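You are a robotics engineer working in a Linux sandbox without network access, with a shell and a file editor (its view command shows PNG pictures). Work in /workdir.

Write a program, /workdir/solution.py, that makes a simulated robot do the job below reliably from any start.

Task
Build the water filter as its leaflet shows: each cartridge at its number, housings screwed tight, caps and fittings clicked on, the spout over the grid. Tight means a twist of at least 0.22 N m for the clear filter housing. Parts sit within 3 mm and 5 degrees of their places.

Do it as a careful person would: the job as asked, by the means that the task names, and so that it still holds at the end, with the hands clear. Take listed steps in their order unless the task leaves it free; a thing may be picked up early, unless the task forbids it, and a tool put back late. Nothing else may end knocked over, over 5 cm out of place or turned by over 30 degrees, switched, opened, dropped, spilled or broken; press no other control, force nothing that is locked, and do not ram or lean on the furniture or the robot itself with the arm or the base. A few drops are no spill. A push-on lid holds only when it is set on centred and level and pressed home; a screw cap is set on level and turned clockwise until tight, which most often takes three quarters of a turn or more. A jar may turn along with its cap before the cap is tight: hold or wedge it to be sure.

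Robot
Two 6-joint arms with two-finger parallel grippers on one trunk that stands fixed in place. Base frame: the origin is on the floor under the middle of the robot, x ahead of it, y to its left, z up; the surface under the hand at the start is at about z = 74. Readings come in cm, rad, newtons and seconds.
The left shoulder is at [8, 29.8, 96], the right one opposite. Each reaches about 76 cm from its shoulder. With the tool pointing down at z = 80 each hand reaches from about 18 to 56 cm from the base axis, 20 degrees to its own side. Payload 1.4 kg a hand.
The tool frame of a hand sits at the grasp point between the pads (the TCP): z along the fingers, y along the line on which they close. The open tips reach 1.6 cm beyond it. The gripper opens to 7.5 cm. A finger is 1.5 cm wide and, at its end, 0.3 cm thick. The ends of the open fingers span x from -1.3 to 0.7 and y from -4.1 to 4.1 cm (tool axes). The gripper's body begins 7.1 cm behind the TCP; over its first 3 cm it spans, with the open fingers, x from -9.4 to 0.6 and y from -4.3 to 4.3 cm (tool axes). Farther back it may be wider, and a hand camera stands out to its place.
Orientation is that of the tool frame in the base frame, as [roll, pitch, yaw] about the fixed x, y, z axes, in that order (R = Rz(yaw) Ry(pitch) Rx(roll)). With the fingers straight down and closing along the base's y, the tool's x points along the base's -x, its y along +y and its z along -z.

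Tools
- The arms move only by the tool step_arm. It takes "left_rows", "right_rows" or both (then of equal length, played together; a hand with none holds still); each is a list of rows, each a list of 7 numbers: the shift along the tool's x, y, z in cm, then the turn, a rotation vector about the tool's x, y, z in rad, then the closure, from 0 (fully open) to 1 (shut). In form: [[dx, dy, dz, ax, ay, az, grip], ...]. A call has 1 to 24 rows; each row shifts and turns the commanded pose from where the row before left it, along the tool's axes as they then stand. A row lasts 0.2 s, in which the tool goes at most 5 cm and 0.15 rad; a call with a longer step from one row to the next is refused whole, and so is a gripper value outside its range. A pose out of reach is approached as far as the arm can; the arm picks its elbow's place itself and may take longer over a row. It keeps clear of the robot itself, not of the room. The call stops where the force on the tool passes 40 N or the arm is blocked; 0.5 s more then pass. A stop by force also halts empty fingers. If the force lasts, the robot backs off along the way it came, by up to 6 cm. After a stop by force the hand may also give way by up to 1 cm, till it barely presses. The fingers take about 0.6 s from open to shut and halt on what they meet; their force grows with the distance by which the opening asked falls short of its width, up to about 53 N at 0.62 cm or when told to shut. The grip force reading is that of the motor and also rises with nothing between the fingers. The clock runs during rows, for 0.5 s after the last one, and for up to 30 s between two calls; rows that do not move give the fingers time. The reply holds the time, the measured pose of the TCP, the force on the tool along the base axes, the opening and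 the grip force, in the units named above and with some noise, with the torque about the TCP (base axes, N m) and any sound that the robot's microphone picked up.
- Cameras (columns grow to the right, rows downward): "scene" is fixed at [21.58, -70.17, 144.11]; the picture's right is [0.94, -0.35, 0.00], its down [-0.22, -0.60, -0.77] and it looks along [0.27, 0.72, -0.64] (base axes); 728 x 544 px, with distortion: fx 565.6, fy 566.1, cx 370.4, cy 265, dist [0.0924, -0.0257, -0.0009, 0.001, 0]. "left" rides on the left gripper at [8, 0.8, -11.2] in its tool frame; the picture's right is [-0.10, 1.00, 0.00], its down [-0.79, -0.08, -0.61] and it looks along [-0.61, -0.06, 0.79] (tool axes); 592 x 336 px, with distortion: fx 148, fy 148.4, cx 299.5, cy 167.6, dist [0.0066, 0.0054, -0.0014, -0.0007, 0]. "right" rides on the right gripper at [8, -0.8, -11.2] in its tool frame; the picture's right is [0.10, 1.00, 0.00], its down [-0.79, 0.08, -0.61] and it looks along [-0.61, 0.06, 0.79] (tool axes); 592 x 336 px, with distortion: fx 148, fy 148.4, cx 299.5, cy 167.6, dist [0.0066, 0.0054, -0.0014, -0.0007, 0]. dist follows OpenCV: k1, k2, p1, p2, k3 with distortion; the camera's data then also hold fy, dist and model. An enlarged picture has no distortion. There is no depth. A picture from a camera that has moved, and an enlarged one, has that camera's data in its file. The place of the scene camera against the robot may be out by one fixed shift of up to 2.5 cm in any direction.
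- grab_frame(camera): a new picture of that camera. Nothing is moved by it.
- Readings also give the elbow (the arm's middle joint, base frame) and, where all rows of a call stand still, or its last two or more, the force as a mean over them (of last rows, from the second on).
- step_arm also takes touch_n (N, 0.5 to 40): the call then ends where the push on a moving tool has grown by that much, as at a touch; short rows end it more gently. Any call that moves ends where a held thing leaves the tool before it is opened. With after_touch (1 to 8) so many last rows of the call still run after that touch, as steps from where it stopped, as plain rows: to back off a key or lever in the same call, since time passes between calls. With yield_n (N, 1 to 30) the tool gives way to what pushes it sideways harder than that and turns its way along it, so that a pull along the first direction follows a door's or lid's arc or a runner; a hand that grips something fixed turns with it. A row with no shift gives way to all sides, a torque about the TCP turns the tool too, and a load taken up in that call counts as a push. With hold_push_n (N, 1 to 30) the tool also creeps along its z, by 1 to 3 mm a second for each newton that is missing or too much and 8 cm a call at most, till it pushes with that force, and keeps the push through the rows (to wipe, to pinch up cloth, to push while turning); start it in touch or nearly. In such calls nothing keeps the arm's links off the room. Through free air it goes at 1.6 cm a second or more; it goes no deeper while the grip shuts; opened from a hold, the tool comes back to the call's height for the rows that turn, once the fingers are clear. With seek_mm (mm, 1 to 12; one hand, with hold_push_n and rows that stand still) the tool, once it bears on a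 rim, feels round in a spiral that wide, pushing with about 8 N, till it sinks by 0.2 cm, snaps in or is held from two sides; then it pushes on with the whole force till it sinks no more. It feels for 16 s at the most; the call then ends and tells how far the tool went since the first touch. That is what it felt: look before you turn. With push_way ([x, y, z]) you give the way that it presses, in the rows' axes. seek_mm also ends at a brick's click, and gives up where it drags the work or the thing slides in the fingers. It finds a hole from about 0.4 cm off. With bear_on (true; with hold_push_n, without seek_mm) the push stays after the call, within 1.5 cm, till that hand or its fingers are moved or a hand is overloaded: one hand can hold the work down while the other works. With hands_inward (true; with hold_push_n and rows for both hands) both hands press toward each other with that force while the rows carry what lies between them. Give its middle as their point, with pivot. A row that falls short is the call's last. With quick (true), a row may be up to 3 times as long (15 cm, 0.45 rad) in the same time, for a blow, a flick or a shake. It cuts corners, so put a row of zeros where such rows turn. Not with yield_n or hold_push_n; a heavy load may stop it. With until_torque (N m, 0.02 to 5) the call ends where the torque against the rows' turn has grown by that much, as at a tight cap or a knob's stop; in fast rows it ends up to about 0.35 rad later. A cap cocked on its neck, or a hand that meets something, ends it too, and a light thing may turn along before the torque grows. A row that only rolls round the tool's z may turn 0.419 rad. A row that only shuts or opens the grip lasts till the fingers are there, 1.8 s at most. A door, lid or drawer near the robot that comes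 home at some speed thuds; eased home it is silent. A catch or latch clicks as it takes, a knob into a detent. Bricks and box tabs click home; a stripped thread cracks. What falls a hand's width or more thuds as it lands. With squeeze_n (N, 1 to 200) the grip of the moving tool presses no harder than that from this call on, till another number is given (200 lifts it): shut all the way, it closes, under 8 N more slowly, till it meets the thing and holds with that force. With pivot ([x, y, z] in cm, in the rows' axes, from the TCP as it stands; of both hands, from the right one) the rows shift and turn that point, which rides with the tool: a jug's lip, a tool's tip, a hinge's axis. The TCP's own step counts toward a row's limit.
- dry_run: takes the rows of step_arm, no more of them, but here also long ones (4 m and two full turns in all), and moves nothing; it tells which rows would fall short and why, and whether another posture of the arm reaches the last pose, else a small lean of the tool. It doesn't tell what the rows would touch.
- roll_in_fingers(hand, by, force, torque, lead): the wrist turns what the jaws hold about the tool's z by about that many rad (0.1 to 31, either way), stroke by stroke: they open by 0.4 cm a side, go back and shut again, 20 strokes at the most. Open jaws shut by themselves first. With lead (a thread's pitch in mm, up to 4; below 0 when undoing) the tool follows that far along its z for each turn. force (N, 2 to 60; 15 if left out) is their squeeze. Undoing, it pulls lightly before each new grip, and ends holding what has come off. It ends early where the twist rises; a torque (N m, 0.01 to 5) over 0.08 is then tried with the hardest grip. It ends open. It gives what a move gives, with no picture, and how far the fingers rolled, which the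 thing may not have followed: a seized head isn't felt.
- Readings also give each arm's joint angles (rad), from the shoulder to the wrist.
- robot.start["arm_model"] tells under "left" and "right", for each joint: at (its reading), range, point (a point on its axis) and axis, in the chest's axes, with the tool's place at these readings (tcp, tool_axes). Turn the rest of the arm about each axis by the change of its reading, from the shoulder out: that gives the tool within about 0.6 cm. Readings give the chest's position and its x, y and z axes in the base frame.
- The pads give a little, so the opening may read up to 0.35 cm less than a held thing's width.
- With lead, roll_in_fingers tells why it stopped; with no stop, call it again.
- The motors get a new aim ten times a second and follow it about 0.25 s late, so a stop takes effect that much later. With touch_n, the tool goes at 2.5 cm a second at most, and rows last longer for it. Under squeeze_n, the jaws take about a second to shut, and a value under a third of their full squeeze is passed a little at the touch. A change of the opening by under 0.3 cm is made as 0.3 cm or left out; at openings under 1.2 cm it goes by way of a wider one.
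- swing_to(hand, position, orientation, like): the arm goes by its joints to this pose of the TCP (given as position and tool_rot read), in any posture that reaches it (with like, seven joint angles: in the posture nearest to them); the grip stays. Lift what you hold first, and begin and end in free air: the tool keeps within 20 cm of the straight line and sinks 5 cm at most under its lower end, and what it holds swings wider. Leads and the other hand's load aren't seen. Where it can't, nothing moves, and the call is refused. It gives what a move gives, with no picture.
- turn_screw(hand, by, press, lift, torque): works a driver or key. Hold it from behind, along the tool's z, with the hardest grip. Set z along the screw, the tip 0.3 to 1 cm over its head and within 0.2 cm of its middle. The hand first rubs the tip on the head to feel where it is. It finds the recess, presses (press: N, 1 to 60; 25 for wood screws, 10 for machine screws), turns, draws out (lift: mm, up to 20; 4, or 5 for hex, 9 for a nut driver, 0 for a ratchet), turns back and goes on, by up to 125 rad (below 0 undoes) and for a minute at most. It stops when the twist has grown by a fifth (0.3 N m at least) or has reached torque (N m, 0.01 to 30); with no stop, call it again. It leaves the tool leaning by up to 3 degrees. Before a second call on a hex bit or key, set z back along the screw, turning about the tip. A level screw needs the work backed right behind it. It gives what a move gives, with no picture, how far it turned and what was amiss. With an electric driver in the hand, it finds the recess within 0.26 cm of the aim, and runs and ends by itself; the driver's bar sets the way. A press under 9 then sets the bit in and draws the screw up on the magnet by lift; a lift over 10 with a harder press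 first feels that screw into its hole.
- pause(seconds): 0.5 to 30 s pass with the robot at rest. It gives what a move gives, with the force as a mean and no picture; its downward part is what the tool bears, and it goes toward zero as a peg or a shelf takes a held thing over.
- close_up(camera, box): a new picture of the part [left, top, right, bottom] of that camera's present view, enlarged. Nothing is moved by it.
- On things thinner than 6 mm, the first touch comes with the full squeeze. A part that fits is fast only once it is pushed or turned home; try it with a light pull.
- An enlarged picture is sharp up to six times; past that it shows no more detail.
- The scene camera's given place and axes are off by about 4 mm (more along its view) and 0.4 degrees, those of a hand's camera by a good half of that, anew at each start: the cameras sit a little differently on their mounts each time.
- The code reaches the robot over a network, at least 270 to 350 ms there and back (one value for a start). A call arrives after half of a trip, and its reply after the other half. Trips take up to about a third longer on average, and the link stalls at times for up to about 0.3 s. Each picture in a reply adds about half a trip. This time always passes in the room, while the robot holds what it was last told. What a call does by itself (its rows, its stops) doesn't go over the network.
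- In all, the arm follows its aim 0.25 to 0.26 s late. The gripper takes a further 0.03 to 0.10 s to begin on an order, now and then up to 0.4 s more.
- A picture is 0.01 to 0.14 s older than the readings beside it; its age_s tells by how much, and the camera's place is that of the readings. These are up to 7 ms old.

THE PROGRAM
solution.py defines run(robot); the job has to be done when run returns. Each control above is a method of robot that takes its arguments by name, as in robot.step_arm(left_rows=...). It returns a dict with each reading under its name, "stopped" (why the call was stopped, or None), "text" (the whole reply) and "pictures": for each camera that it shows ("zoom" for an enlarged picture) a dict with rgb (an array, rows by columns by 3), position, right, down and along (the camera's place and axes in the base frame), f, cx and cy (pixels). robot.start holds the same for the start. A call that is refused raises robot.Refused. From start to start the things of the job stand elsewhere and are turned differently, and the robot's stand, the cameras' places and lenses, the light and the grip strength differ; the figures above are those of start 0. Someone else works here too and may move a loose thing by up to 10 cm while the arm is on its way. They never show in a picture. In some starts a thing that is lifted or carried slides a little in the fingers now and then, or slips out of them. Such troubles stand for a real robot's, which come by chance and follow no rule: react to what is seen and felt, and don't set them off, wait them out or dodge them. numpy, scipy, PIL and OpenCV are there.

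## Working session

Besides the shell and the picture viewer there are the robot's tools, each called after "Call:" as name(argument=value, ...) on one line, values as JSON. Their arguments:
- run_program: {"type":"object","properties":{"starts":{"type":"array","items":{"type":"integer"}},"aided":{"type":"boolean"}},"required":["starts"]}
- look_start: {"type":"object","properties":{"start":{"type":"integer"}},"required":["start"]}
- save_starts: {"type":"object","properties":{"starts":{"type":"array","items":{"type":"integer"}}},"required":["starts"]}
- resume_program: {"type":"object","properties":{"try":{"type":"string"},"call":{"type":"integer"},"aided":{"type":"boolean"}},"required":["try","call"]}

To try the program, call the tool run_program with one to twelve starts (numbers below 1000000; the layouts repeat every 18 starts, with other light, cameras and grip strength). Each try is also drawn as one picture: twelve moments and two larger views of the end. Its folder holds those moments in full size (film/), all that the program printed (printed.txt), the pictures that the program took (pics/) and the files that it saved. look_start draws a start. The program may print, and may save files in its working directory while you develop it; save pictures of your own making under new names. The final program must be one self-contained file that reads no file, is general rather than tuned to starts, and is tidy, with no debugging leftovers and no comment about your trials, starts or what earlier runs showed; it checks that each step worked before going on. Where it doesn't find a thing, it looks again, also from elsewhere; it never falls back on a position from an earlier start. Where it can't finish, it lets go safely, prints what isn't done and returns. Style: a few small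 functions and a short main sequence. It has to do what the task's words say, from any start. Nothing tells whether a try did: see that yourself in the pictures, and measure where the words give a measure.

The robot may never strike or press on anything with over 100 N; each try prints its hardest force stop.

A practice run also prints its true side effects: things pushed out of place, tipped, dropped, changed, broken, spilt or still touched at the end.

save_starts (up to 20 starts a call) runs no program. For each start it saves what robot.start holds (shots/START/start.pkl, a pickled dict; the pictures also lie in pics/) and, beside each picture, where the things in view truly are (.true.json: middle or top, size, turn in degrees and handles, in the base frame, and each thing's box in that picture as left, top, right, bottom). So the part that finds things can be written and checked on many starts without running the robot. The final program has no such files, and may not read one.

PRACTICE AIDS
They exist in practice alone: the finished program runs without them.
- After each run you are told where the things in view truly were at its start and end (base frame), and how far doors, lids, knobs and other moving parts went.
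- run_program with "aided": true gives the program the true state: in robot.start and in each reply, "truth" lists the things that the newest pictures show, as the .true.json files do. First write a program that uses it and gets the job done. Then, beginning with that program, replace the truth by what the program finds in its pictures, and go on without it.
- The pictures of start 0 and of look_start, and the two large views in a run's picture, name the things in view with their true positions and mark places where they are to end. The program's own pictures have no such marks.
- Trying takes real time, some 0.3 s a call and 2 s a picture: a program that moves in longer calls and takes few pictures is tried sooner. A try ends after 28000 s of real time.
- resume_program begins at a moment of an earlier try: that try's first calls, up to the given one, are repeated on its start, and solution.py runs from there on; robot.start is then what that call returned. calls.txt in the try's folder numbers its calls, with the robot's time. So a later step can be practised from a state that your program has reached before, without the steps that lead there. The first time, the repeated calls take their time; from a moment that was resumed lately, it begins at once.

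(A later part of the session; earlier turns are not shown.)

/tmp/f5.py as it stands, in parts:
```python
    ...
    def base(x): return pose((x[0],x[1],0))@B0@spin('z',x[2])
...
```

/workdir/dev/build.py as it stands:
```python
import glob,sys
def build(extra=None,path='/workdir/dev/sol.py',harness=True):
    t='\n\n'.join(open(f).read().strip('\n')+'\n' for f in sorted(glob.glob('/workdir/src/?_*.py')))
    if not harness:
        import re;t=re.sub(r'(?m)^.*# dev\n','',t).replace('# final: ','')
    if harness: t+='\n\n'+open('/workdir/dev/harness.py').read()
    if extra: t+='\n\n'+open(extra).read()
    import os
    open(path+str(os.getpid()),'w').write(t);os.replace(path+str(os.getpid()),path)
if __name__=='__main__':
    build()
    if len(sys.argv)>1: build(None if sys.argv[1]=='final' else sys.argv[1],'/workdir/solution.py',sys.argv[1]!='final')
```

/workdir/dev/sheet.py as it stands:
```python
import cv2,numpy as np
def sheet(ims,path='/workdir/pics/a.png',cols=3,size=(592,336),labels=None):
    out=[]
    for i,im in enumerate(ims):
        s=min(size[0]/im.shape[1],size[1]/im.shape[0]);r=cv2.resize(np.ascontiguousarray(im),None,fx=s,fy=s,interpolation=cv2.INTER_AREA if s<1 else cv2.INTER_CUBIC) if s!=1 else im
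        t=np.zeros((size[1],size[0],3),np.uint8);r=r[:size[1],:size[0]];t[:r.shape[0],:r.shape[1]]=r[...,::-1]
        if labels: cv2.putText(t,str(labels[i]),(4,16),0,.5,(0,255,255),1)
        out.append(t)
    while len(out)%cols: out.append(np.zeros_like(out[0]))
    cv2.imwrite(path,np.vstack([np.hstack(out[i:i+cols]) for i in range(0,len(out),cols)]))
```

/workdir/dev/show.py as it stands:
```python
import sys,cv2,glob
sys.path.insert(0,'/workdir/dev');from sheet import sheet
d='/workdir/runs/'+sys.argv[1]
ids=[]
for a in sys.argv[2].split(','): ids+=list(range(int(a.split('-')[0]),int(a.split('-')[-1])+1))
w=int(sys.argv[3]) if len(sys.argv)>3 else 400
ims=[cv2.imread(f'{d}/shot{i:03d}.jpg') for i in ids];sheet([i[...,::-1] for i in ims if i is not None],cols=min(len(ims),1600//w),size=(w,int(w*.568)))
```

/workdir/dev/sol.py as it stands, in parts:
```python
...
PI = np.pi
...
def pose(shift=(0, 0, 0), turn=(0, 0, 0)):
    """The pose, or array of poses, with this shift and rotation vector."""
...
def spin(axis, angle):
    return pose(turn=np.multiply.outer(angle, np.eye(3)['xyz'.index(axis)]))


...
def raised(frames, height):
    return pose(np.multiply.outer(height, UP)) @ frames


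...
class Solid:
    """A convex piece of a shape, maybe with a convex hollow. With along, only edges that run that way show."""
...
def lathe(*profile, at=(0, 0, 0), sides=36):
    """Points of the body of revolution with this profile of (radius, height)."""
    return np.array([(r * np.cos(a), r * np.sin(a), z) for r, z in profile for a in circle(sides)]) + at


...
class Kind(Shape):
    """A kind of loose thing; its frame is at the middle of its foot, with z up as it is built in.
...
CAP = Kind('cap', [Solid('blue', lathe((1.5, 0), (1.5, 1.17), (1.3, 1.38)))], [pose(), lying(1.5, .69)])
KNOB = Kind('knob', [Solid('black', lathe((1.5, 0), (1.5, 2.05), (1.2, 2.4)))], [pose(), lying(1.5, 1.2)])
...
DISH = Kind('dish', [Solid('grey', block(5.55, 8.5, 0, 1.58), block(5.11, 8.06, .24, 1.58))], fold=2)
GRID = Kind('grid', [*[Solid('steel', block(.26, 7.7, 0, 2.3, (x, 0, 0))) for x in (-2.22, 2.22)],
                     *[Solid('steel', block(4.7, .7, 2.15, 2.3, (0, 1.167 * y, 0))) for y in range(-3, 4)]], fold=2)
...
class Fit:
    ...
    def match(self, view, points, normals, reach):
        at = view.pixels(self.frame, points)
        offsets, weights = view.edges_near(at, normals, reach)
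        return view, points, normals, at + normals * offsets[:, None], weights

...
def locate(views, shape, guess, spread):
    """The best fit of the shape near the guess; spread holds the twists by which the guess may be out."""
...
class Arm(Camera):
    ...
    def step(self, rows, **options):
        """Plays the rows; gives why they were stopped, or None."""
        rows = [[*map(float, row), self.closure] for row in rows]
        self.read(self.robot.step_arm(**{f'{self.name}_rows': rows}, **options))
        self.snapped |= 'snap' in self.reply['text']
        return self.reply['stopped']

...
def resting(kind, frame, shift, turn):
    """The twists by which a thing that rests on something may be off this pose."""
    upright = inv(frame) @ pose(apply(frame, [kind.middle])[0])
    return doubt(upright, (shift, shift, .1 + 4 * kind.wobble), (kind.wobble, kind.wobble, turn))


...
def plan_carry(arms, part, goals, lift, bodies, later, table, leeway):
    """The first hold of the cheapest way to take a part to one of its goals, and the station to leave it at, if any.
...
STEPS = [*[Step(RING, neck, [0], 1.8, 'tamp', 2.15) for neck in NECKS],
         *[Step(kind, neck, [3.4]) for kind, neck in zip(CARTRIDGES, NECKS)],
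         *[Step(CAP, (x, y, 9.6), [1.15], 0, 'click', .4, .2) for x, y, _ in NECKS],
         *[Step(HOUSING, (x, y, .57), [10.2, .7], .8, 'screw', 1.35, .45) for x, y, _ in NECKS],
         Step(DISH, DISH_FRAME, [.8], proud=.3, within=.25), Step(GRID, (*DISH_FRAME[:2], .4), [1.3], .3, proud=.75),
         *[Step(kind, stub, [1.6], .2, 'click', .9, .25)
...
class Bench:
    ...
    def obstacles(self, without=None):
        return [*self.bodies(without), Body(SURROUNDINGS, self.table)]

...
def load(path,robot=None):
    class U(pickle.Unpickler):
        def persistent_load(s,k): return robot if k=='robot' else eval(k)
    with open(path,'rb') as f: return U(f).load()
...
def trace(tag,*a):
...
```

View /workdir/pics/a.png

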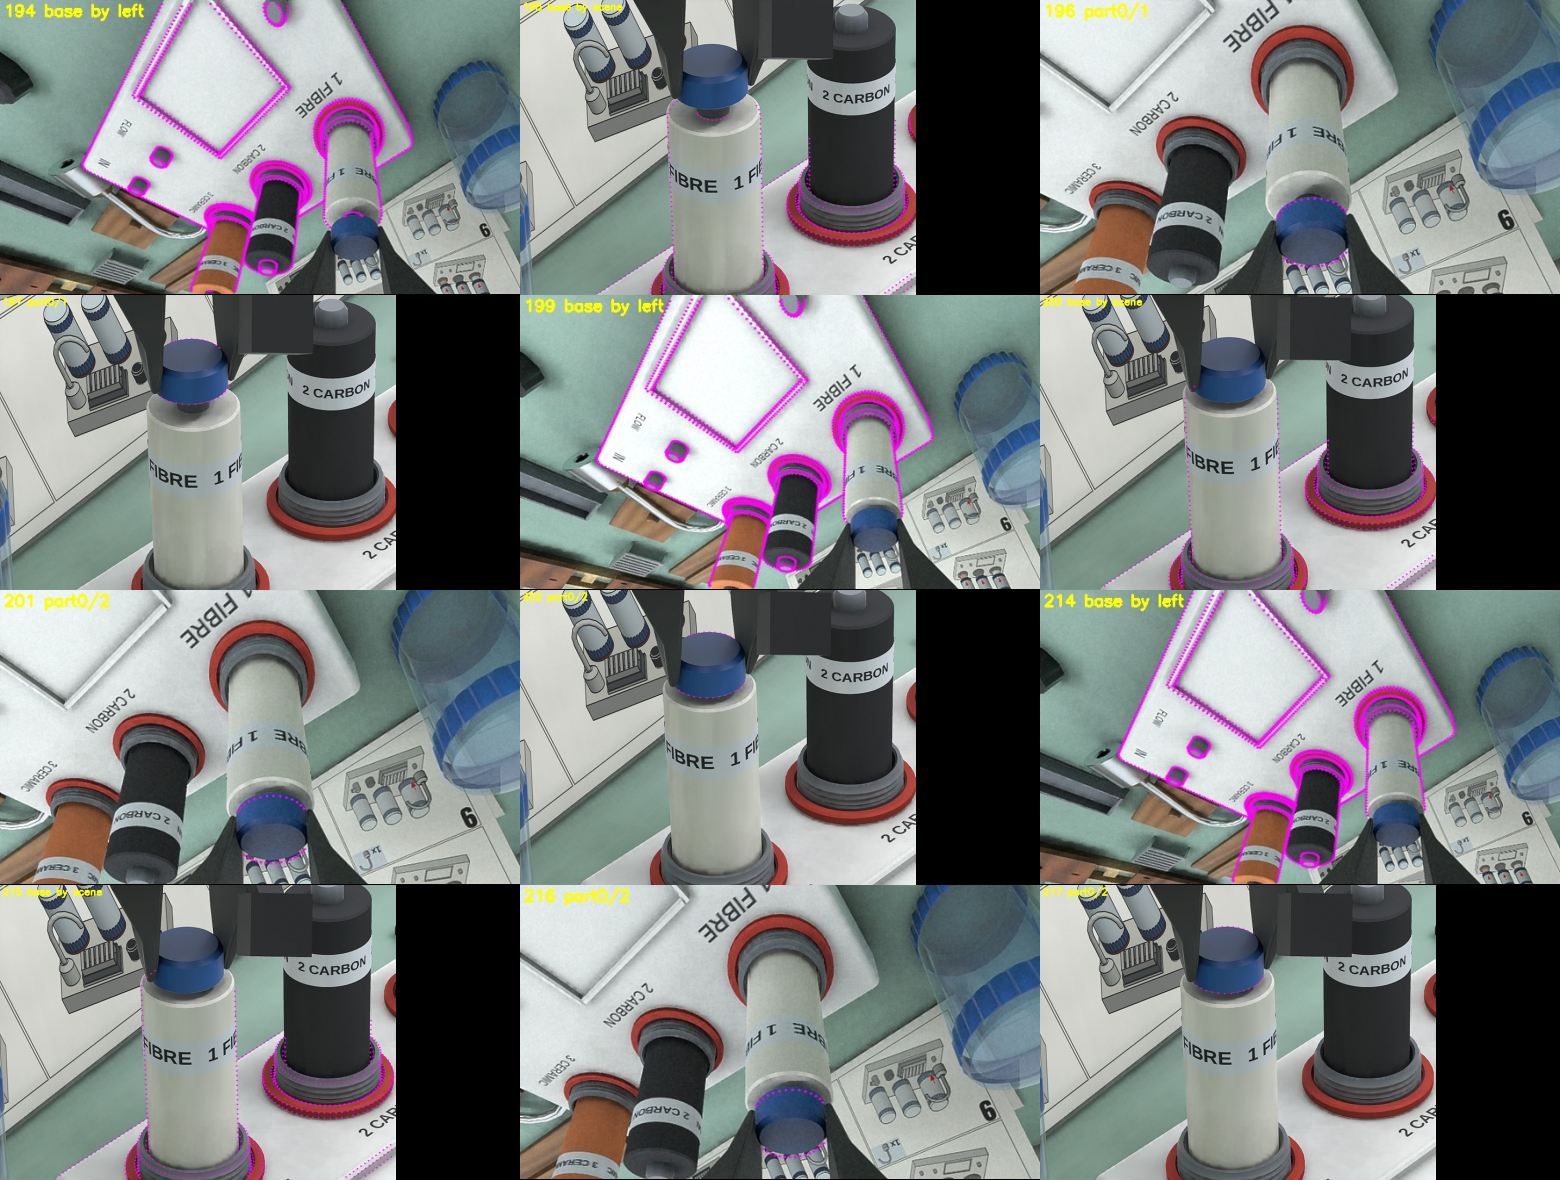

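```bash
cd /workdir; for a in "106 536" "108 408" "102 805" "102 819" "108 866" "117 1214" "117 1226"; do set -- $a; echo "--- $a"; grep -B9 "SETBACK.* c $2" runs/043_start$1/trace.txt | cut -c1-150; done
```

```text
--- 106 536
  base by scene #289  sup 0.79 n 236 d [-1.   2.5  0.5] mm tilt 0.1
  part0/1 #290 cap sup 0.86 n 29 d [ 1.6 -1.2  1.2] mm tilt 1.5
   off 2 [-3.65 -4.29 28.61] [-1.8  1.8  0.3] c 523
  base by left #292  sup 0.75 n 847 d [0.  0.1 0.3] mm tilt 0.4
  base by scene #294  sup 0.74 n 341 d [-0.7  0.5 -1.4] mm tilt 0.0
  part0/1 #295 cap sup 0.89 n 32 d [ 0.6 -0.8  0.4] mm tilt 0.4
   off 0 [-2.33  0.69  0.07] [ 0.   0.3 -0.2] c 528
  base by left #297  sup 0.77 n 887 d [-0.6  0.7  0.1] mm tilt 0.3
  part0/2 #299 cap sup 0.00 n 0 d [0. 0. 0.] mm tilt 0.0
!! SETBACK it is not seen where it should be c 536
--- 108 408
  base by left #219  sup 0.75 n 2085 d [ 0.  -0.6 -0.4] mm tilt 0.6
  base by left #221  sup 0.70 n 1790 d [-1.1 -5.1  1. ] mm tilt 0.5
  base by scene #223  sup 0.66 n 681 d [ 0.1 -0.2 -1.2] mm tilt 0.2
  seat #224 cap sup 0.13 n 12 d [-0.1 -0.  -0.2] mm tilt 0.0
   seat turn 3 -168.2 was -168.17 [-0.12 -0.04  0.83]
PROBE result empty cap False
  inspect #227 cap sup 0.69 n 36 ov 0.73 d [ 0.2 -1.  -0.9] mm tilt 1.3
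  plan left 6.03 2.93  lean 29.0 28.0 w 3
  part1/2 #229 cap sup 0.13 n 6 d [-20.7  -2.5   1.5] mm tilt 0.0
!! SETBACK it is not seen where it should be c 408
--- 102 805
  part0/2 #409 housing sup 0.46 n 305 d [ 0.7 -0.3  0.1] mm tilt 0.9
   off 0 [-2.74 -1.38  0.82] [0.1 1.1 0. ] c 791
  base by left #411  sup 0.72 n 843 d [-0.7  0.8  0.6] mm tilt 0.2
  base by scene #413  sup 0.67 n 223 d [ 0.2  0.3 -1.7] mm tilt 0.2
  part0/2 #414 housing sup 0.49 n 320 d [ 4.7 -1.5  1.1] mm tilt 0.2
   down -0.3 [ 6.33 -2.96  3.19] 0.3 [-4.9, 1.9, 1.5] c 800
  base by left #416  sup 0.68 n 358 d [-2.3 -3.3  0.3] mm tilt 0.2
  base by scene #418  sup 0.65 n 290 d [ 2.5  3.2 -0.9] mm tilt 0.2
  part0/3 #419 housing sup 0.45 n 294 d [0.2 0.3 0. ] mm tilt 0.3
!! SETBACK it does not stay on c 805
--- 102 819
  part0/3 #419 housing sup 0.45 n 294 d [0.2 0.3 0. ] mm tilt 0.3
!! SETBACK it does not stay on c 805
  find base #421  sup 0.75 n 1452 d [ 7.2  6.  -1. ] mm tilt 0.4
== 11 housing 1 c 810 t 1558.3
   wall 37.3 cpu 5.4 {'step_arm': 21.8, 'close_up': 5.4} MB 359
  plan right 4.25 2.2  lean 41.0 42.0 w 5.76
  base by right #422  sup 0.61 n 1547 d [ 0.6 -1.3 -0.7] mm tilt 0.2
  part0/3 #424 housing sup 0.57 n 254 d [-0.8 -0.1  1.1] mm tilt 0.5
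   at [ 5.05 -0.09  0.85] 
!! SETBACK the fingers did not get round it c 819
--- 108 866
  part0/2 #454 housing sup 0.49 n 384 d [ 0.3  0.2 -0.3] mm tilt 0.2
   off 0 [-1.2  -2.15  1.48] [0.1 0.  0.4] c 852
  base by left #456  sup 0.73 n 696 d [ 1.1 -0.3  0.4] mm tilt 0.8
  base by scene #458  sup 0.61 n 453 d [ 2.1  3.3 -1.2] mm tilt 0.4
  part0/2 #459 housing sup 0.49 n 372 d [ 0.6 -0.2 -0.4] mm tilt 0.3
   down -0.3 [ 5.54 -3.79  5.48] 1.1 [-3.6, 3.4, 0.8] c 861
  base by left #461  sup 0.66 n 415 d [1.6 1.2 2.4] mm tilt 0.5
  base by scene #463  sup 0.59 n 485 d [ 0.7  1.8 -2.6] mm tilt 0.4
  part0/3 #464 housing sup 0.40 n 358 d [ 3.   1.  -2.2] mm tilt 3.1
!! SETBACK it does not stay on c 866
--- 117 1214
  base by scene #765  sup 0.62 n 629 d [ 4.   1.1 -5.3] mm tilt 0.1
  base by right #766  sup 0.64 n 614 d [-0.4 -0.4 -4.6] mm tilt 0.7
  part0/2 #767 spout sup 0.58 n 305 d [-0.1 -0.4 -0.4] mm tilt 0.2
   swivel 0.07 foot [0.69 0.43 4.39] lean 7.01 [-0.1, -1.3, -0.1] [0.02, -0.03, 0.06] c 1206
   push [0.3, -2.8, 21.6] [32.35 11.89 77.24] None
   push [0.1, -3.6, 23.2] [32.24 12.   77.06] None
   push [3.9, -3.3, 25.6] [32.07 12.06 76.84] None
   push [1.2, -2.5, 29.8] [32.02 12.2  76.7 ] None
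   push [3.0, -5.6, 28.0] [32.02 12.19 76.69] None
!! SETBACK it has not clicked c 1214
--- 117 1226
!! SETBACK it has not clicked c 1214
  find base #770  sup 0.76 n 1674 d [ 3.7  2.5 -0.7] mm tilt 0.3
== 16 spout 1 c 1219 t 2470.0
   wall 61.9 cpu 9.1 {'step_arm': 37.0, 'close_up': 10.7} MB 358
  turn left 0.38 of 0.38 cost 1.87 lean 14.0 5.77
  base by left #771  sup 0.61 n 1473 d [-2.3  0.7 -0.3] mm tilt 0.3
  base by scene #773  sup 0.63 n 658 d [ 4.1  0.4 -5.9] mm tilt 0.1
  base by right #774  sup 0.66 n 654 d [-0.5 -1.  -4.4] mm tilt 0.7
  part0/3 #775 spout sup 0.33 n 247 d [ 1.3 -6.   0.4] mm tilt 3.6
!! SETBACK it is not seen where it should be c 1226
```

```bash
cd /workdir; awk '$1>=528 && $1<=541' runs/043_start106/calls.log | cut -c1-200; python dev/show.py 043_start106 292-299 400; cp pics/a.png pics/b.png;  python dev/show.py 043_start102 409-420 400; cp pics/a.png pics/c.png; python dev/show.py 043_start117 763-777 400; awk '$1>=1190 && $1<=1219' runs/043_start117/calls.log | cut -c1-200; awk '/^== 16 spout 0/,/^== 16 spout 1/' runs/043_start117/trace.txt | grep -E "turn|swivel|plan|down|grasp" | cut -c1-170
```

```text
529 989.5 step_arm left rows 1 {} p [56.29, -3.1, 91.39] F [0.3, -0.7, 1.5] w 2.88 None | 
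530 990.6 step_arm left rows 1 {} p [56.28, -3.13, 91.37] F [1.4, -0.6, 0.9] w 2.88 None | 
531 991.7 step_arm left rows 1 {} p [56.36, -3.08, 91.34] F [-3.9, 2.8, -1.4] w 2.88 None | 
532 992.7 step_arm left rows 1 {} p [56.29, -3.01, 91.22] F [-2.7, 2.1, -0.1] w 2.88 None | 
533 994.2 step_arm left rows 3 {'touch_n': 10} p [56.39, -2.99, 90.4] F [-0.4, -0.1, 8.6] w 2.88 None | 
534 995.4 step_arm left rows 1 {} p [56.44, -2.98, 90.49] F [-4.3, 2.8, 1.8] w 2.88 None | 
537 998.2 step_arm left rows 1 {'squeeze_n': 200} p [56.34, -2.97, 90.38] F [1.1, -0.6, 1.1] w 4.19 None | 
538 1000.8 step_arm left rows 4 {'touch_n': 18} p [54.98, -2.07, 93.64] F [0.3, -0.2, -1.5] w 4.19 None | 
539 1004.3 step_arm left rows 13 {} p [51.25, 22.05, 105.39] F [3.4, -0.6, 3.0] w 4.19 None | 
540 1007.7 step_arm left rows 13 {} p [25.53, 42.29, 102.71] F [1.2, 0.3, 2.1] w 4.19 None | 
1190 2420.4 step_arm left rows 2 {'touch_n': 18} p [33.52, 12.26, 83.41] F [-1.7, 1.2, 0.1] w 2.19 None | 
1191 2421.8 step_arm left rows 2 {'touch_n': 18} p [33.28, 12.04, 83.51] F [1.8, -0.1, -0.5] w 2.19 None | 
1192 2423.1 step_arm left rows 1 {'squeeze_n': 200} p [33.39, 11.96, 83.55] F [2.6, -1.2, 0.6] w 0.89 None | 
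1197 2432.4 step_arm left rows 9 {'until_torque': 0.6} p [33.29, 11.71, 83.6] F [3.1, -0.3, 1.5] w 0.89 None | 
1202 2439.8 step_arm left rows 3 {'until_torque': 0.6} p [33.37, 11.86, 83.59] F [-0.1, -1.3, -0.1] w 0.89 None | 
1207 2447.7 step_arm left rows 5 {} p [33.03, 12.17, 83.08] F [0.3, -2.8, 21.6] w 0.89 None | 
1208 2449.6 step_arm left rows 5 {} p [32.96, 12.25, 82.9] F [0.1, -3.6, 23.2] w 0.89 None | 
1209 2451.4 step_arm left rows 5 {} p [32.79, 12.27, 82.68] F [3.9, -3.3, 25.6] w 0.89 None | 
1210 2453.2 step_arm left rows 5 {} p [32.75, 12.38, 82.54] F [1.2, -2.5, 29.8] w 0.89 None | 
1211 2455.1 step_arm left rows 5 {} p [32.73, 12.38, 82.53] F [3.0, -5.6, 28.0] w 0.89 None | 
1212 2457.0 step_arm left rows 5 {} p [33.24, 12.04, 83.2] F [0.2, -1.6, 10.6] w 0.89 None | 
1213 2458.3 step_arm left rows 1 {'squeeze_n': 200} p [33.1, 12.32, 82.89] F [2.8, -2.7, 6.4] w 2.21 None | 
1214 2460.8 step_arm left rows 4 {'touch_n': 18} p [32.47, 13.4, 86.38] F [1.0, -1.4, -1.7] w 2.19 None | 
1215 2462.1 step_arm left rows 1 {'squeeze_n': 200} p [32.33, 13.59, 86.37] F [0.4, -0.8, -1.3] w 3.48 None | 
1216 2464.5 step_arm left rows 4 {'touch_n': 18} p [32.54, 13.55, 90.55] F [0.4, -0.3, -1.2] w 3.48 None | 
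1217 2470.0 step_arm left rows 23 {} p [25.03, 43.25, 102.9] F [1.0, -0.5, 1.5] w 3.48 None | 
   seat turn 3 28.78 was -32.72 [ 0.68 -0.52  2.94]
  plan right 4.89 2.61  lean 18.0 70.0 w 0.96
   grasp 0.92 0.96
   down 0.6 [-0.3  -0.93  6.35] 0.2 [-0.2, 0.0, -0.8] c 1129
   down -0.3 [ 0.3  -0.43  0.11] 0.6 [-2.2, -3.3, 5.6] c 1135
   seat turn 4 -134.88 was -134.21 [0.11 0.71 1.4 ]
  turn left 107.91 of 134.88 cost 3.71 lean 14.0 8.57
   grasp 0.89 0.96
   swivel 134.73 foot [0.62 0.96 1.33] lean 0.7 [-3.8, -0.2, 0.8] [0.08, -0.01, 0.03] c 1162
   seat turn 4 -25.56 was -26.55 [ 0.47 -0.28  0.98]
  turn left 25.56 of 25.56 cost 1.8 lean 7.0 5.79
   grasp 0.89 0.96
   swivel 16.17 foot [-1.7 -0.7  5.2] lean 6.73 [2.6, -1.2, 0.6] [-0.03, -0.04, 0.01] c 1196
   swivel -4.53 foot [ 0.67 -0.85  4.45] lean 7.44 [3.1, -0.3, 1.5] [0.09, 0.12, -0.01] c 1201
   swivel 0.07 foot [0.69 0.43 4.39] lean 7.01 [-0.1, -1.3, -0.1] [0.02, -0.03, 0.06] c 1206
```

View /workdir/pics/b.png

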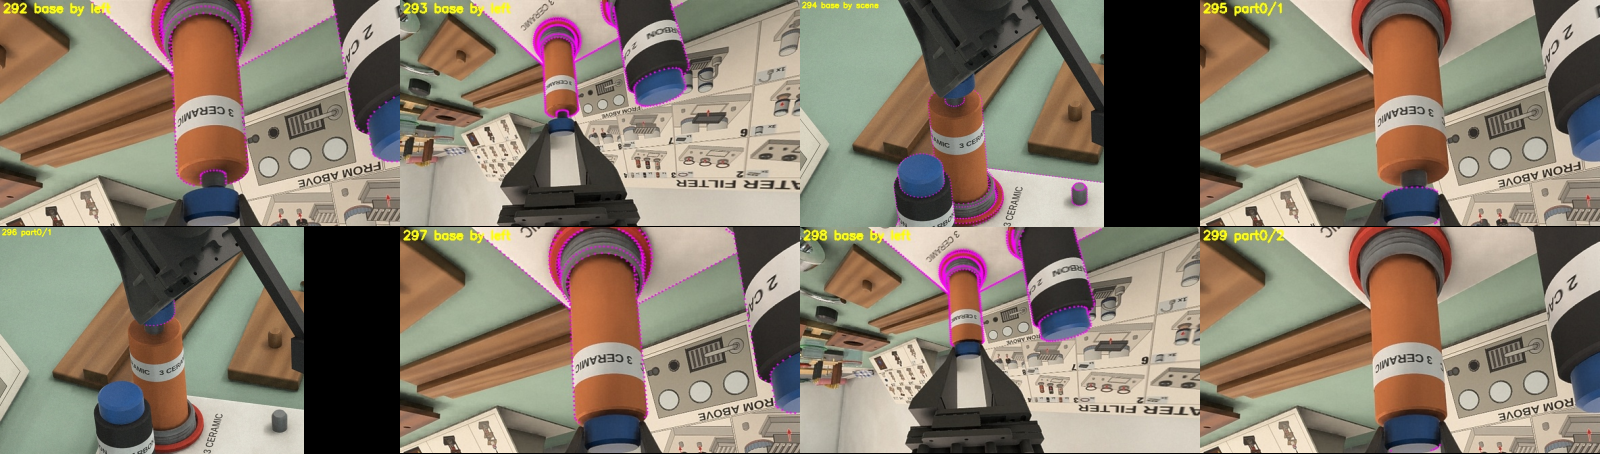

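View /workdir/pics/c.png

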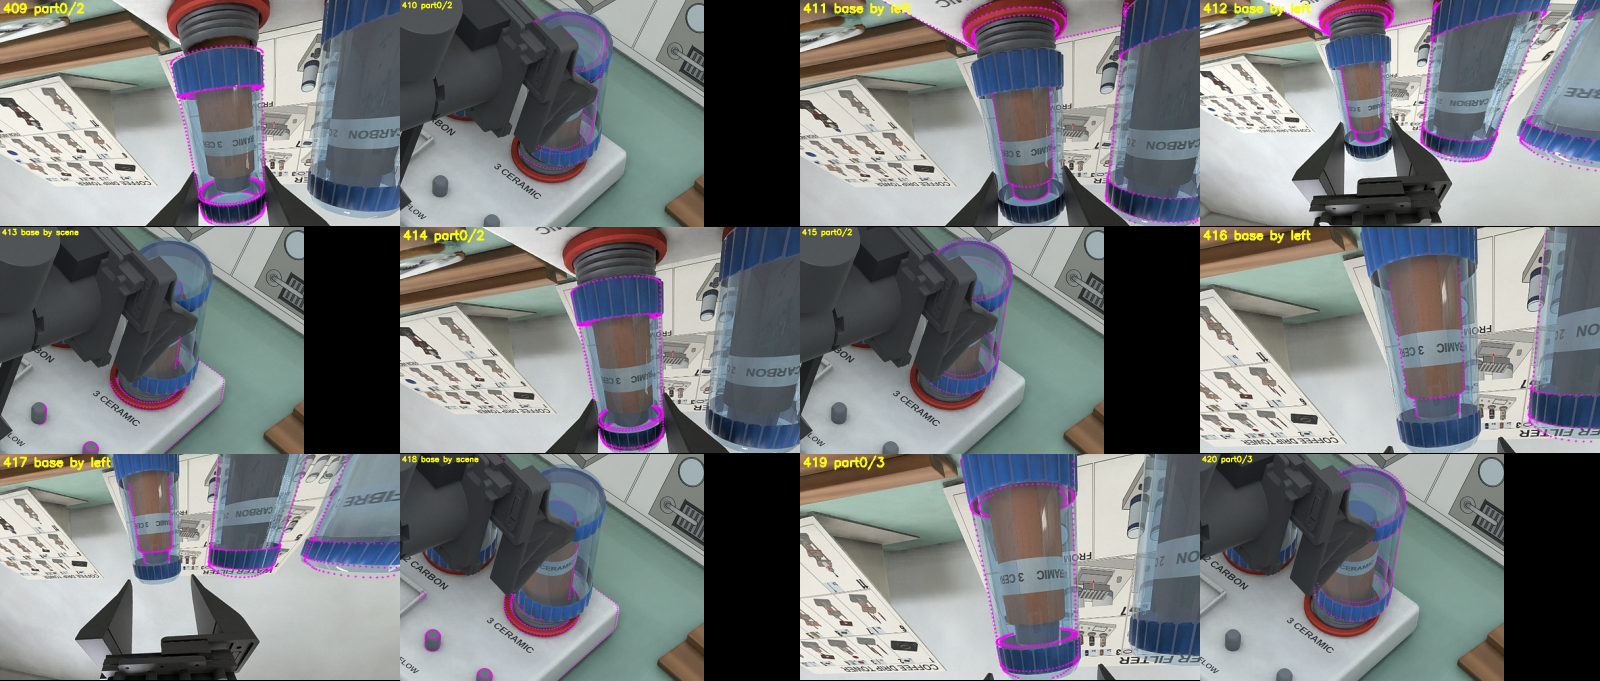

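View /workdir/pics/a.png

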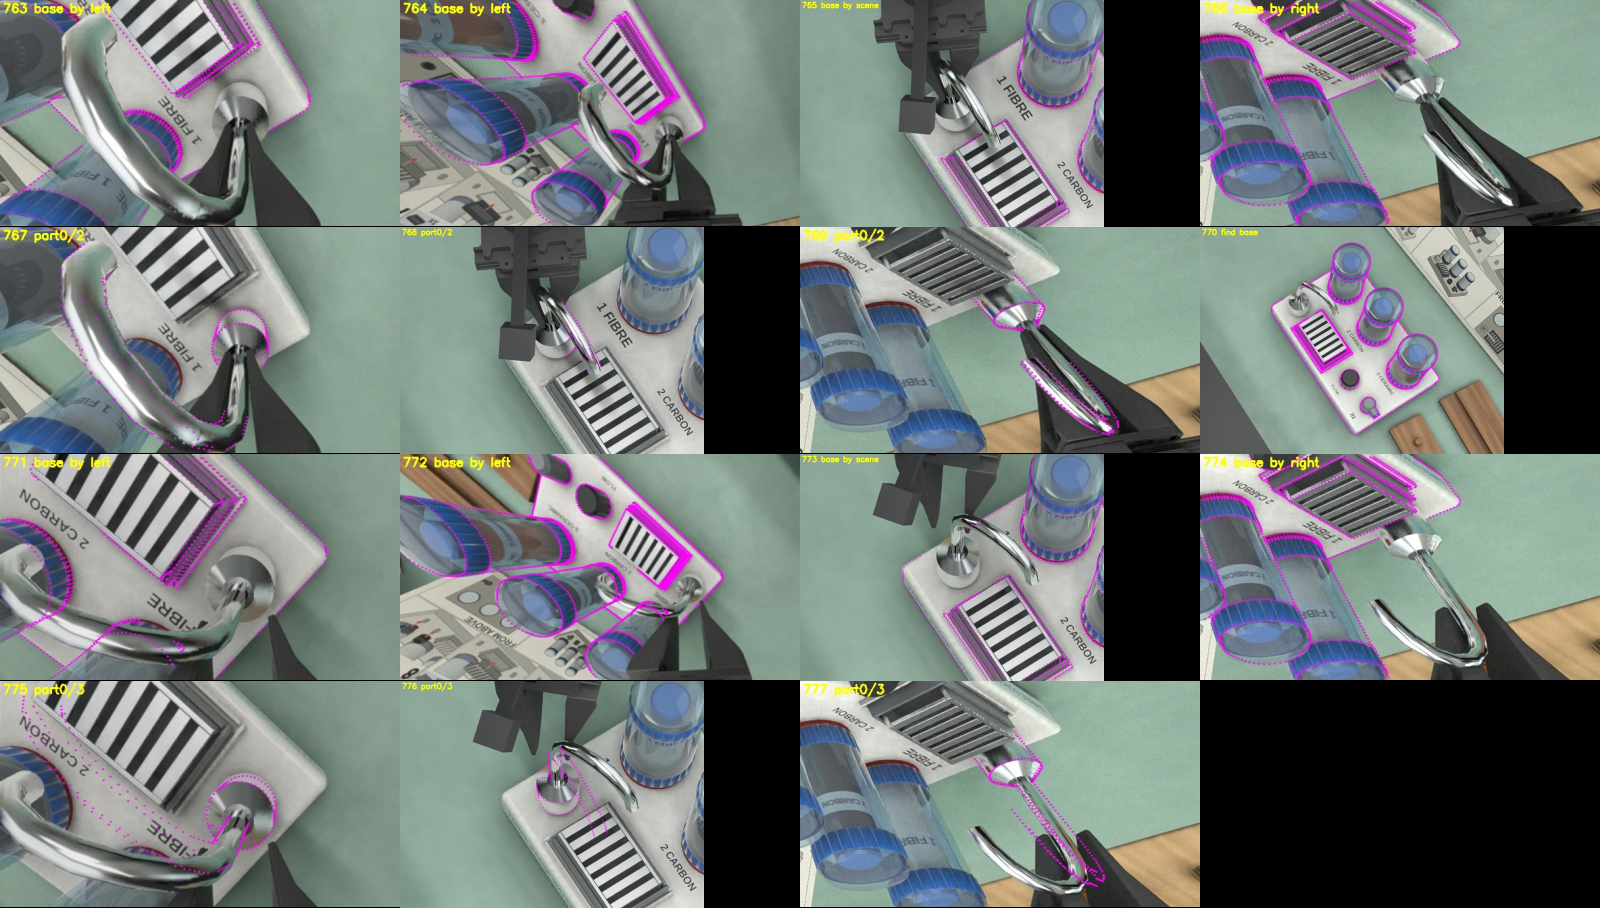

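```bash
cd /workdir; cat > /tmp/u1.py <<'EOF'
import sys;sys.path.insert(0,'/workdir/dev')
from dv import *
import sol,glob,re
def holed(kind,depth,r):
    s=kind.solids[0];return Kind(kind.name,[Solid(s.colour,s.points,lathe((r,0),(r,depth)))],kind.rests)
NEW={CAP:holed(CAP,.9,.7),KNOB:holed(KNOB,1.4,.62),DISH:DISH,GRID:GRID}
ims=[]
for d in sorted(glob.glob('/workdir/runs/04[03]_start*')):
    for l in open(d+'/trace.txt'):
        m=re.match(r'  inspect #(\d+) (cap|knob|dish|grid) ',l)
        if not m: continue
        tag,views,shape,guess,frame=load(f'{d}/fit{int(m[1]):03d}.pkl');k=NEW[shape]
        out=[]
        for flip in (0,PI):
            f=frame@pose(k.middle)@spin('x',flip)@pose(-k.middle)
            each=[locate([v],k,f,resting(k,f,.15,.03)) for v in views]
            out.append((np.mean([e.support for e in each]),sum(e.found for e in each),sum(e.worth for e in each)))
        print(d[-8:],m[1],m[2],'up %.2f'%frame[2,2],np.round(out[0],2),np.round(out[1],2),'ratio %.2f'%(out[1][2]/out[0][2]),flush=True)
EOF
python /tmp/u1.py | sort -k3,3 -s
```

```text
_start31 159 cap up 1.00 [ 0.9  82.86 74.7 ] [  0.46 105.63  48.74] ratio 0.65
_start31 201 cap up 1.00 [ 0.8  75.36 60.84] [  0.49 110.64  54.24] ratio 0.89
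_start31 217 cap up 1.00 [ 0.9  83.12 75.1 ] [  0.48 110.86  53.5 ] ratio 0.71
_start32 174 cap up 1.00 [ 0.87 81.63 70.97] [ 0.43 97.95 41.98] ratio 0.59
_start32 198 cap up 1.00 [ 0.84 79.31 66.93] [ 0.42 96.34 40.72] ratio 0.61
_start32 222 cap up 1.00 [ 0.89 83.37 74.36] [ 0.34 77.32 26.28] ratio 0.35
_start35 190 cap up 1.00 [ 0.88 80.8  71.12] [  0.48 110.06  52.73] ratio 0.74
_start35 217 cap up 1.00 [ 0.9  86.01 77.11] [  0.47 102.99  48.21] ratio 0.63
_start35 241 cap up 1.00 [ 0.94 86.37 81.09] [  0.49 113.04  55.57] ratio 0.69
start102 180 cap up 1.00 [ 0.91 84.06 76.85] [ 0.43 99.59 43.61] ratio 0.57
start102 210 cap up 1.00 [ 0.88 82.76 72.91] [  0.45 100.25  45.02] ratio 0.62
start102 238 cap up 1.00 [ 0.91 83.95 76.66] [  0.47 109.23  51.88] ratio 0.68
start103 184 cap up 1.00 [ 0.81 74.09 59.7 ] [  0.46 106.35  49.18] ratio 0.82
start103 282 cap up 1.00 [ 0.74 68.37 51.04] [  0.44 100.84  44.6 ] ratio 0.87
start103 310 cap up 1.00 [ 0.92 86.44 79.5 ] [  0.46 106.61  49.68] ratio 0.62
start103 338 cap up 1.00 [ 0.92 86.16 79.07] [  0.46 104.79  49.1 ] ratio 0.62
start106 194 cap up 1.00 [ 0.87 79.64 69.08] [  0.49 112.88  55.66] ratio 0.81
start106 236 cap up 1.00 [ 0.6  55.65 33.8 ] [ 0.39 87.38 33.86] ratio 1.00
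start106 283 cap up 1.00 [ 0.91 83.97 76.65] [  0.47 108.09  51.05] ratio 0.67
start108 195 cap up 1.00 [ 0.81 74.97 61.21] [  0.49 111.05  54.07] ratio 0.88
start108 227 cap up 1.00 [ 0.76 71.62 54.88] [  0.49 110.14  54.16] ratio 0.99
start108 239 cap up 1.00 [ 0.89 83.48 74.26] [  0.5  111.83  55.59] ratio 0.75
start108 271 cap up 1.00 [0. 0. 0.] [0. 0. 0.] ratio nan
start108 273 cap up 1.00 [ 0.83 77.88 65.43] [  0.47 107.21  50.66] ratio 0.77
start111 153 cap up 1.00 [ 0.82 67.07 54.9 ] [ 0.42 93.22 41.08] ratio 0.75
start111 164 cap up 1.00 [ 0.74 68.12 50.75] [  0.48 109.33  51.99] ratio 1.02
start111 197 cap up 1.00 [ 0.42 38.49 32.2 ] [ 0.33 75.47 49.1 ] ratio 1.52
start111 199 cap up 1.00 [ 0.6  55.36 33.58] [  0.56 129.67  73.19] ratio 2.18
start111 287 cap up 1.00 [ 0.53 48.58 25.74] [ 0.36 84.57 30.83] ratio 1.20
start111 322 cap up 1.00 [ 0.7  65.79 46.24] [  0.61 136.44  83.4 ] ratio 1.80
start111 412 cap up 1.00 [ 0.64 59.2  38.12] [  0.59 134.5   79.38] ratio 2.08
start111 488 cap up 1.00 [ 0.6  54.96 32.86] [  0.59 135.45  80.13] ratio 2.44
start111 548 cap up 1.00 [ 0.79 74.27 59.7 ] [  0.66 149.81  99.59] ratio 1.67
start111 636 cap up 1.00 [ 0.78 72.96 56.7 ] [  0.64 143.42  93.08] ratio 1.64
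start117 150 cap up 1.00 [ 0.73 69.1  50.96] [ 0.32 72.57 23.52] ratio 0.46
start117 184 cap up 1.00 [ 0.88 82.97 73.43] [  0.46 103.05  47.94] ratio 0.65
start117 223 cap up 1.00 [ 0.89 84.01 75.28] [ 0.41 91.66 38.03] ratio 0.51
_start31 385 dish up 1.00 [  0.71 491.5  348.63] [  0.75 279.67 210.7 ] ratio 0.60
_start32 387 dish up 1.00 [  0.71 487.62 349.16] [  0.81 280.67 230.76] ratio 0.66
_start35 421 dish up 1.00 [  0.75 511.75 383.27] [  0.84 248.93 208.28] ratio 0.54
start102 475 dish up 1.00 [  0.7  504.43 354.47] [  0.75 280.75 213.93] ratio 0.60
start103 532 dish up 1.00 [  0.66 454.08 300.58] [  0.68 230.17 156.74] ratio 0.52
start106 485 dish up 1.00 [  0.63 432.71 274.27] [  0.67 230.04 154.1 ] ratio 0.56
start108 516 dish up 1.00 [  0.74 507.92 377.98] [  0.86 260.96 225.51] ratio 0.60
start117 420 dish up 1.00 [  0.71 482.18 340.41] [  0.81 281.65 231.54] ratio 0.68
_start31 419 grid up 1.00 [  0.73 979.41 714.26] [  0.4  453.47 181.98] ratio 0.25
_start32 411 grid up 1.00 [   0.78 1012.77  785.7 ] [  0.43 487.97 210.54] ratio 0.27
_start32 415 grid up 1.00 [   0.8  1038.5   833.07] [  0.45 497.53 223.98] ratio 0.27
_start32 419 grid up 1.00 [  0.48 545.6  262.38] [  0.32 321.55 102.88] ratio 0.39
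_start32 421 grid up 1.00 [  0.7  941.77 663.14] [  0.48 559.76 271.41] ratio 0.41
_start35 455 grid up 1.00 [   0.78 1052.47  817.72] [  0.51 591.73 300.55] ratio 0.37
start102 499 grid up 1.00 [  0.73 969.93 711.3 ] [  0.42 464.22 196.3 ] ratio 0.28
start103 548 grid up 1.00 [  0.74 996.   739.14] [  0.42 471.93 196.88] ratio 0.27
start106 509 grid up 1.00 [   0.77 1036.67  793.95] [  0.46 570.98 272.14] ratio 0.34
start108 540 grid up 1.00 [  0.71 980.44 693.21] [  0.49 603.03 296.21] ratio 0.43
start117 444 grid up 1.00 [  0.75 997.24 744.38] [  0.47 550.51 258.62] ratio 0.35
_start31 521 knob up 1.00 [ 0.66 72.09 51.01] [ 0.34 78.13 27.77] ratio 0.54
_start32 571 knob up 1.00 [ 0.53 56.8  29.87] [ 0.27 60.91 16.69] ratio 0.56
_start35 635 knob up 1.00 [ 0.61 66.69 41.92] [ 0.38 85.99 32.71] ratio 0.78
start102 649 knob up 1.00 [ 0.63 68.94 45.3 ] [ 0.3  70.1  21.26] ratio 0.47
start103 643 knob up 1.00 [ 0.62 67.75 44.15] [ 0.42 92.93 39.19] ratio 0.89
start106 633 knob up 1.00 [ 0.61 66.53 41.23] [ 0.34 76.27 25.92] ratio 0.63
start108 696 knob up 1.00 [ 0.6  64.36 38.84] [ 0.25 57.75 15.37] ratio 0.40
start117 616 knob up 1.00 [ 0.66 68.91 45.66] [ 0.36 83.97 30.05] ratio 0.66/tmp/u1.py:18: RuntimeWarning: invalid value encountered in scalar divide
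  print(d[-8:],m[1],m[2],'up %.2f'%frame[2,2],np.round(out[0],2),np.round(out[1],2),'ratio %.2f'%(out[1][2]/out[0][2]),flush=True)
```

```bash
cd /workdir; grep -h -E "inspect #[0-9]+ (knob|dish|grid|elbow)" runs/043_start102/trace.txt; grep -E "inspect" runs/043_start111/trace.txt | tail -7 | cut -c1-100
```

```text
  inspect #3 elbow sup 0.57 n 38 ov 0.58 d [ 3.4 -0.   1.3] mm tilt 0.7
  inspect #475 dish sup 0.70 n 260 ov 0.66 d [-1.7  3.2 -0.5] mm tilt 1.3
  inspect #499 grid sup 0.73 n 485 ov 0.57 d [-3.7  2.8 -1.9] mm tilt 0.7
  inspect #533 elbow sup 0.58 n 79 ov 0.64 d [ 1.9  5.6 -0.6] mm tilt 2.4
  inspect #649 knob sup 0.66 n 41 ov 0.62 d [-1.7  0.4 -1.5] mm tilt 1.6
  inspect #199 cap sup 0.62 n 30 ov 0.59 d [ 1.5  2.1 -8. ] mm tilt 0.5
  inspect #287 cap sup 0.54 n 26 ov 0.71 d [ 1.4  1.  -3.2] mm tilt 1.1
  inspect #322 cap sup 0.66 n 33 ov 0.69 d [ 2.  -0.4 -3.8] mm tilt 4.0
  inspect #412 cap sup 0.64 n 30 ov 0.69 d [-0.1 -2.  -4. ] mm tilt 7.6
  inspect #488 cap sup 0.61 n 28 ov 0.70 d [ 1.6  0.6 -4.5] mm tilt 4.1
  inspect #548 cap sup 0.78 n 42 ov 0.70 d [ 1.6 -0.9 -5. ] mm tilt 11.7
  inspect #636 cap sup 0.75 n 38 ov 0.63 d [-1.1  1.4 -3.3] mm tilt 1.4
```

```bash
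cd /workdir; ls runs/043_start111/state* runs/043_start117/state* | tr '\n' ' '; cat > /tmp/u2.py <<'EOF'
import sys;sys.path.insert(0,'/workdir/dev')
from dv import *
import sol,glob
sol.say=lambda *a:print(*[np.round(x,2) if isinstance(x,(float,np.ndarray,np.floating)) else x for x in a],flush=True)
def flipped(part): return part.frame@pose(part.shape.middle)@spin('x',PI)@pose(-part.shape.middle)
for run,n in (('043_start111',526),('043_start117',775),('043_start117',812),('043_start117',1033),('043_start106',505),('043_start106',1186)):
    b,_,i=load(f'/workdir/runs/{run}/state{n}.pkl');step=STEPS[i];part=next(p for p in b.loose if p.shape is step.kind)
    part.frame=flipped(part);print('##',run,step.kind.name,part.middle)
    places=raised(step.seat,step.drop)@step.turns
    for hop in range(5):
        for leeway in (0,.2,.4,.6):
            t=time.time()
            try: hold,st=plan_carry(b.arms,part,b.base.frame@places,step.heights[0]+2,b.obstacles(part),(),b.table,leeway);break
            except Setback as e: print('   ',leeway,e,round(time.time()-t))
        else: break
        if st is None: break
        part.frame=st;print('      -> up',st[2,2].round(1),st[:3,3])
EOF
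python /tmp/u2.py
```

```text
runs/043_start111/state1102.pkl runs/043_start111/state119.pkl runs/043_start111/state150.pkl runs/043_start111/state176.pkl runs/043_start111/state217.pkl runs/043_start111/state254.pkl runs/043_start111/state289.pkl runs/043_start111/state307.pkl runs/043_start111/state350.pkl runs/043_start111/state474.pkl runs/043_start111/state526.pkl runs/043_start111/state636.pkl runs/043_start111/state752.pkl runs/043_start111/state861.pkl runs/043_start111/state90.pkl runs/043_start111/state983.pkl runs/043_start117/state1033.pkl runs/043_start117/state1089.pkl runs/043_start117/state1219.pkl runs/043_start117/state1231.pkl runs/043_start117/state125.pkl runs/043_start117/state150.pkl runs/043_start117/state192.pkl runs/043_start117/state234.pkl runs/043_start117/state272.pkl runs/043_start117/state305.pkl runs/043_start117/state361.pkl runs/043_start117/state396.pkl runs/043_start117/state505.pkl runs/043_start117/state650.pkl runs/043_start117/state75.pkl runs/043_start117/state775.pkl runs/043_start117/state812.pkl runs/043_start117/state845.pkl runs/043_start117/state98.pkl ## 043_start111 cap [35.697 29.771 74.816]
    0 there is no way to hold it 5
    0.2 there is no way to hold it 4
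    0.4 there is no way to hold it 4
    0.6 there is no way to hold it 5
## 043_start117 dish [ 19.552 -10.289  74.62 ]
    0 there is no way to hold it 2
    0.2 there is no way to hold it 2
    0.4 there is no way to hold it 3
    0.6 there is no way to hold it 3
## 043_start117 grid [ 32.799 -38.22   75.237]
    0 there is no way to hold it 3
    0.2 there is no way to hold it 3
    0.4 there is no way to hold it 3
    0.6 there is no way to hold it 3
## 043_start117 knob [ 22.324 -18.889  75.111]
    0 there is no way to hold it 6
    0.2 there is no way to hold it 5
    0.4 there is no way to hold it 5
    0.6 there is no way to hold it 5
## 043_start106 cap [34.145 28.028 74.902]
    0 there is no way to hold it 4
    0.2 there is no way to hold it 4
    0.4 there is no way to hold it 4
    0.6 there is no way to hold it 4
## 043_start106 knob [ 49.801 -31.054  75.217]
    0 there is no way to hold it 7
    0.2 there is no way to hold it 6
    0.4 there is no way to hold it 5
    0.6 there is no way to hold it 6
```

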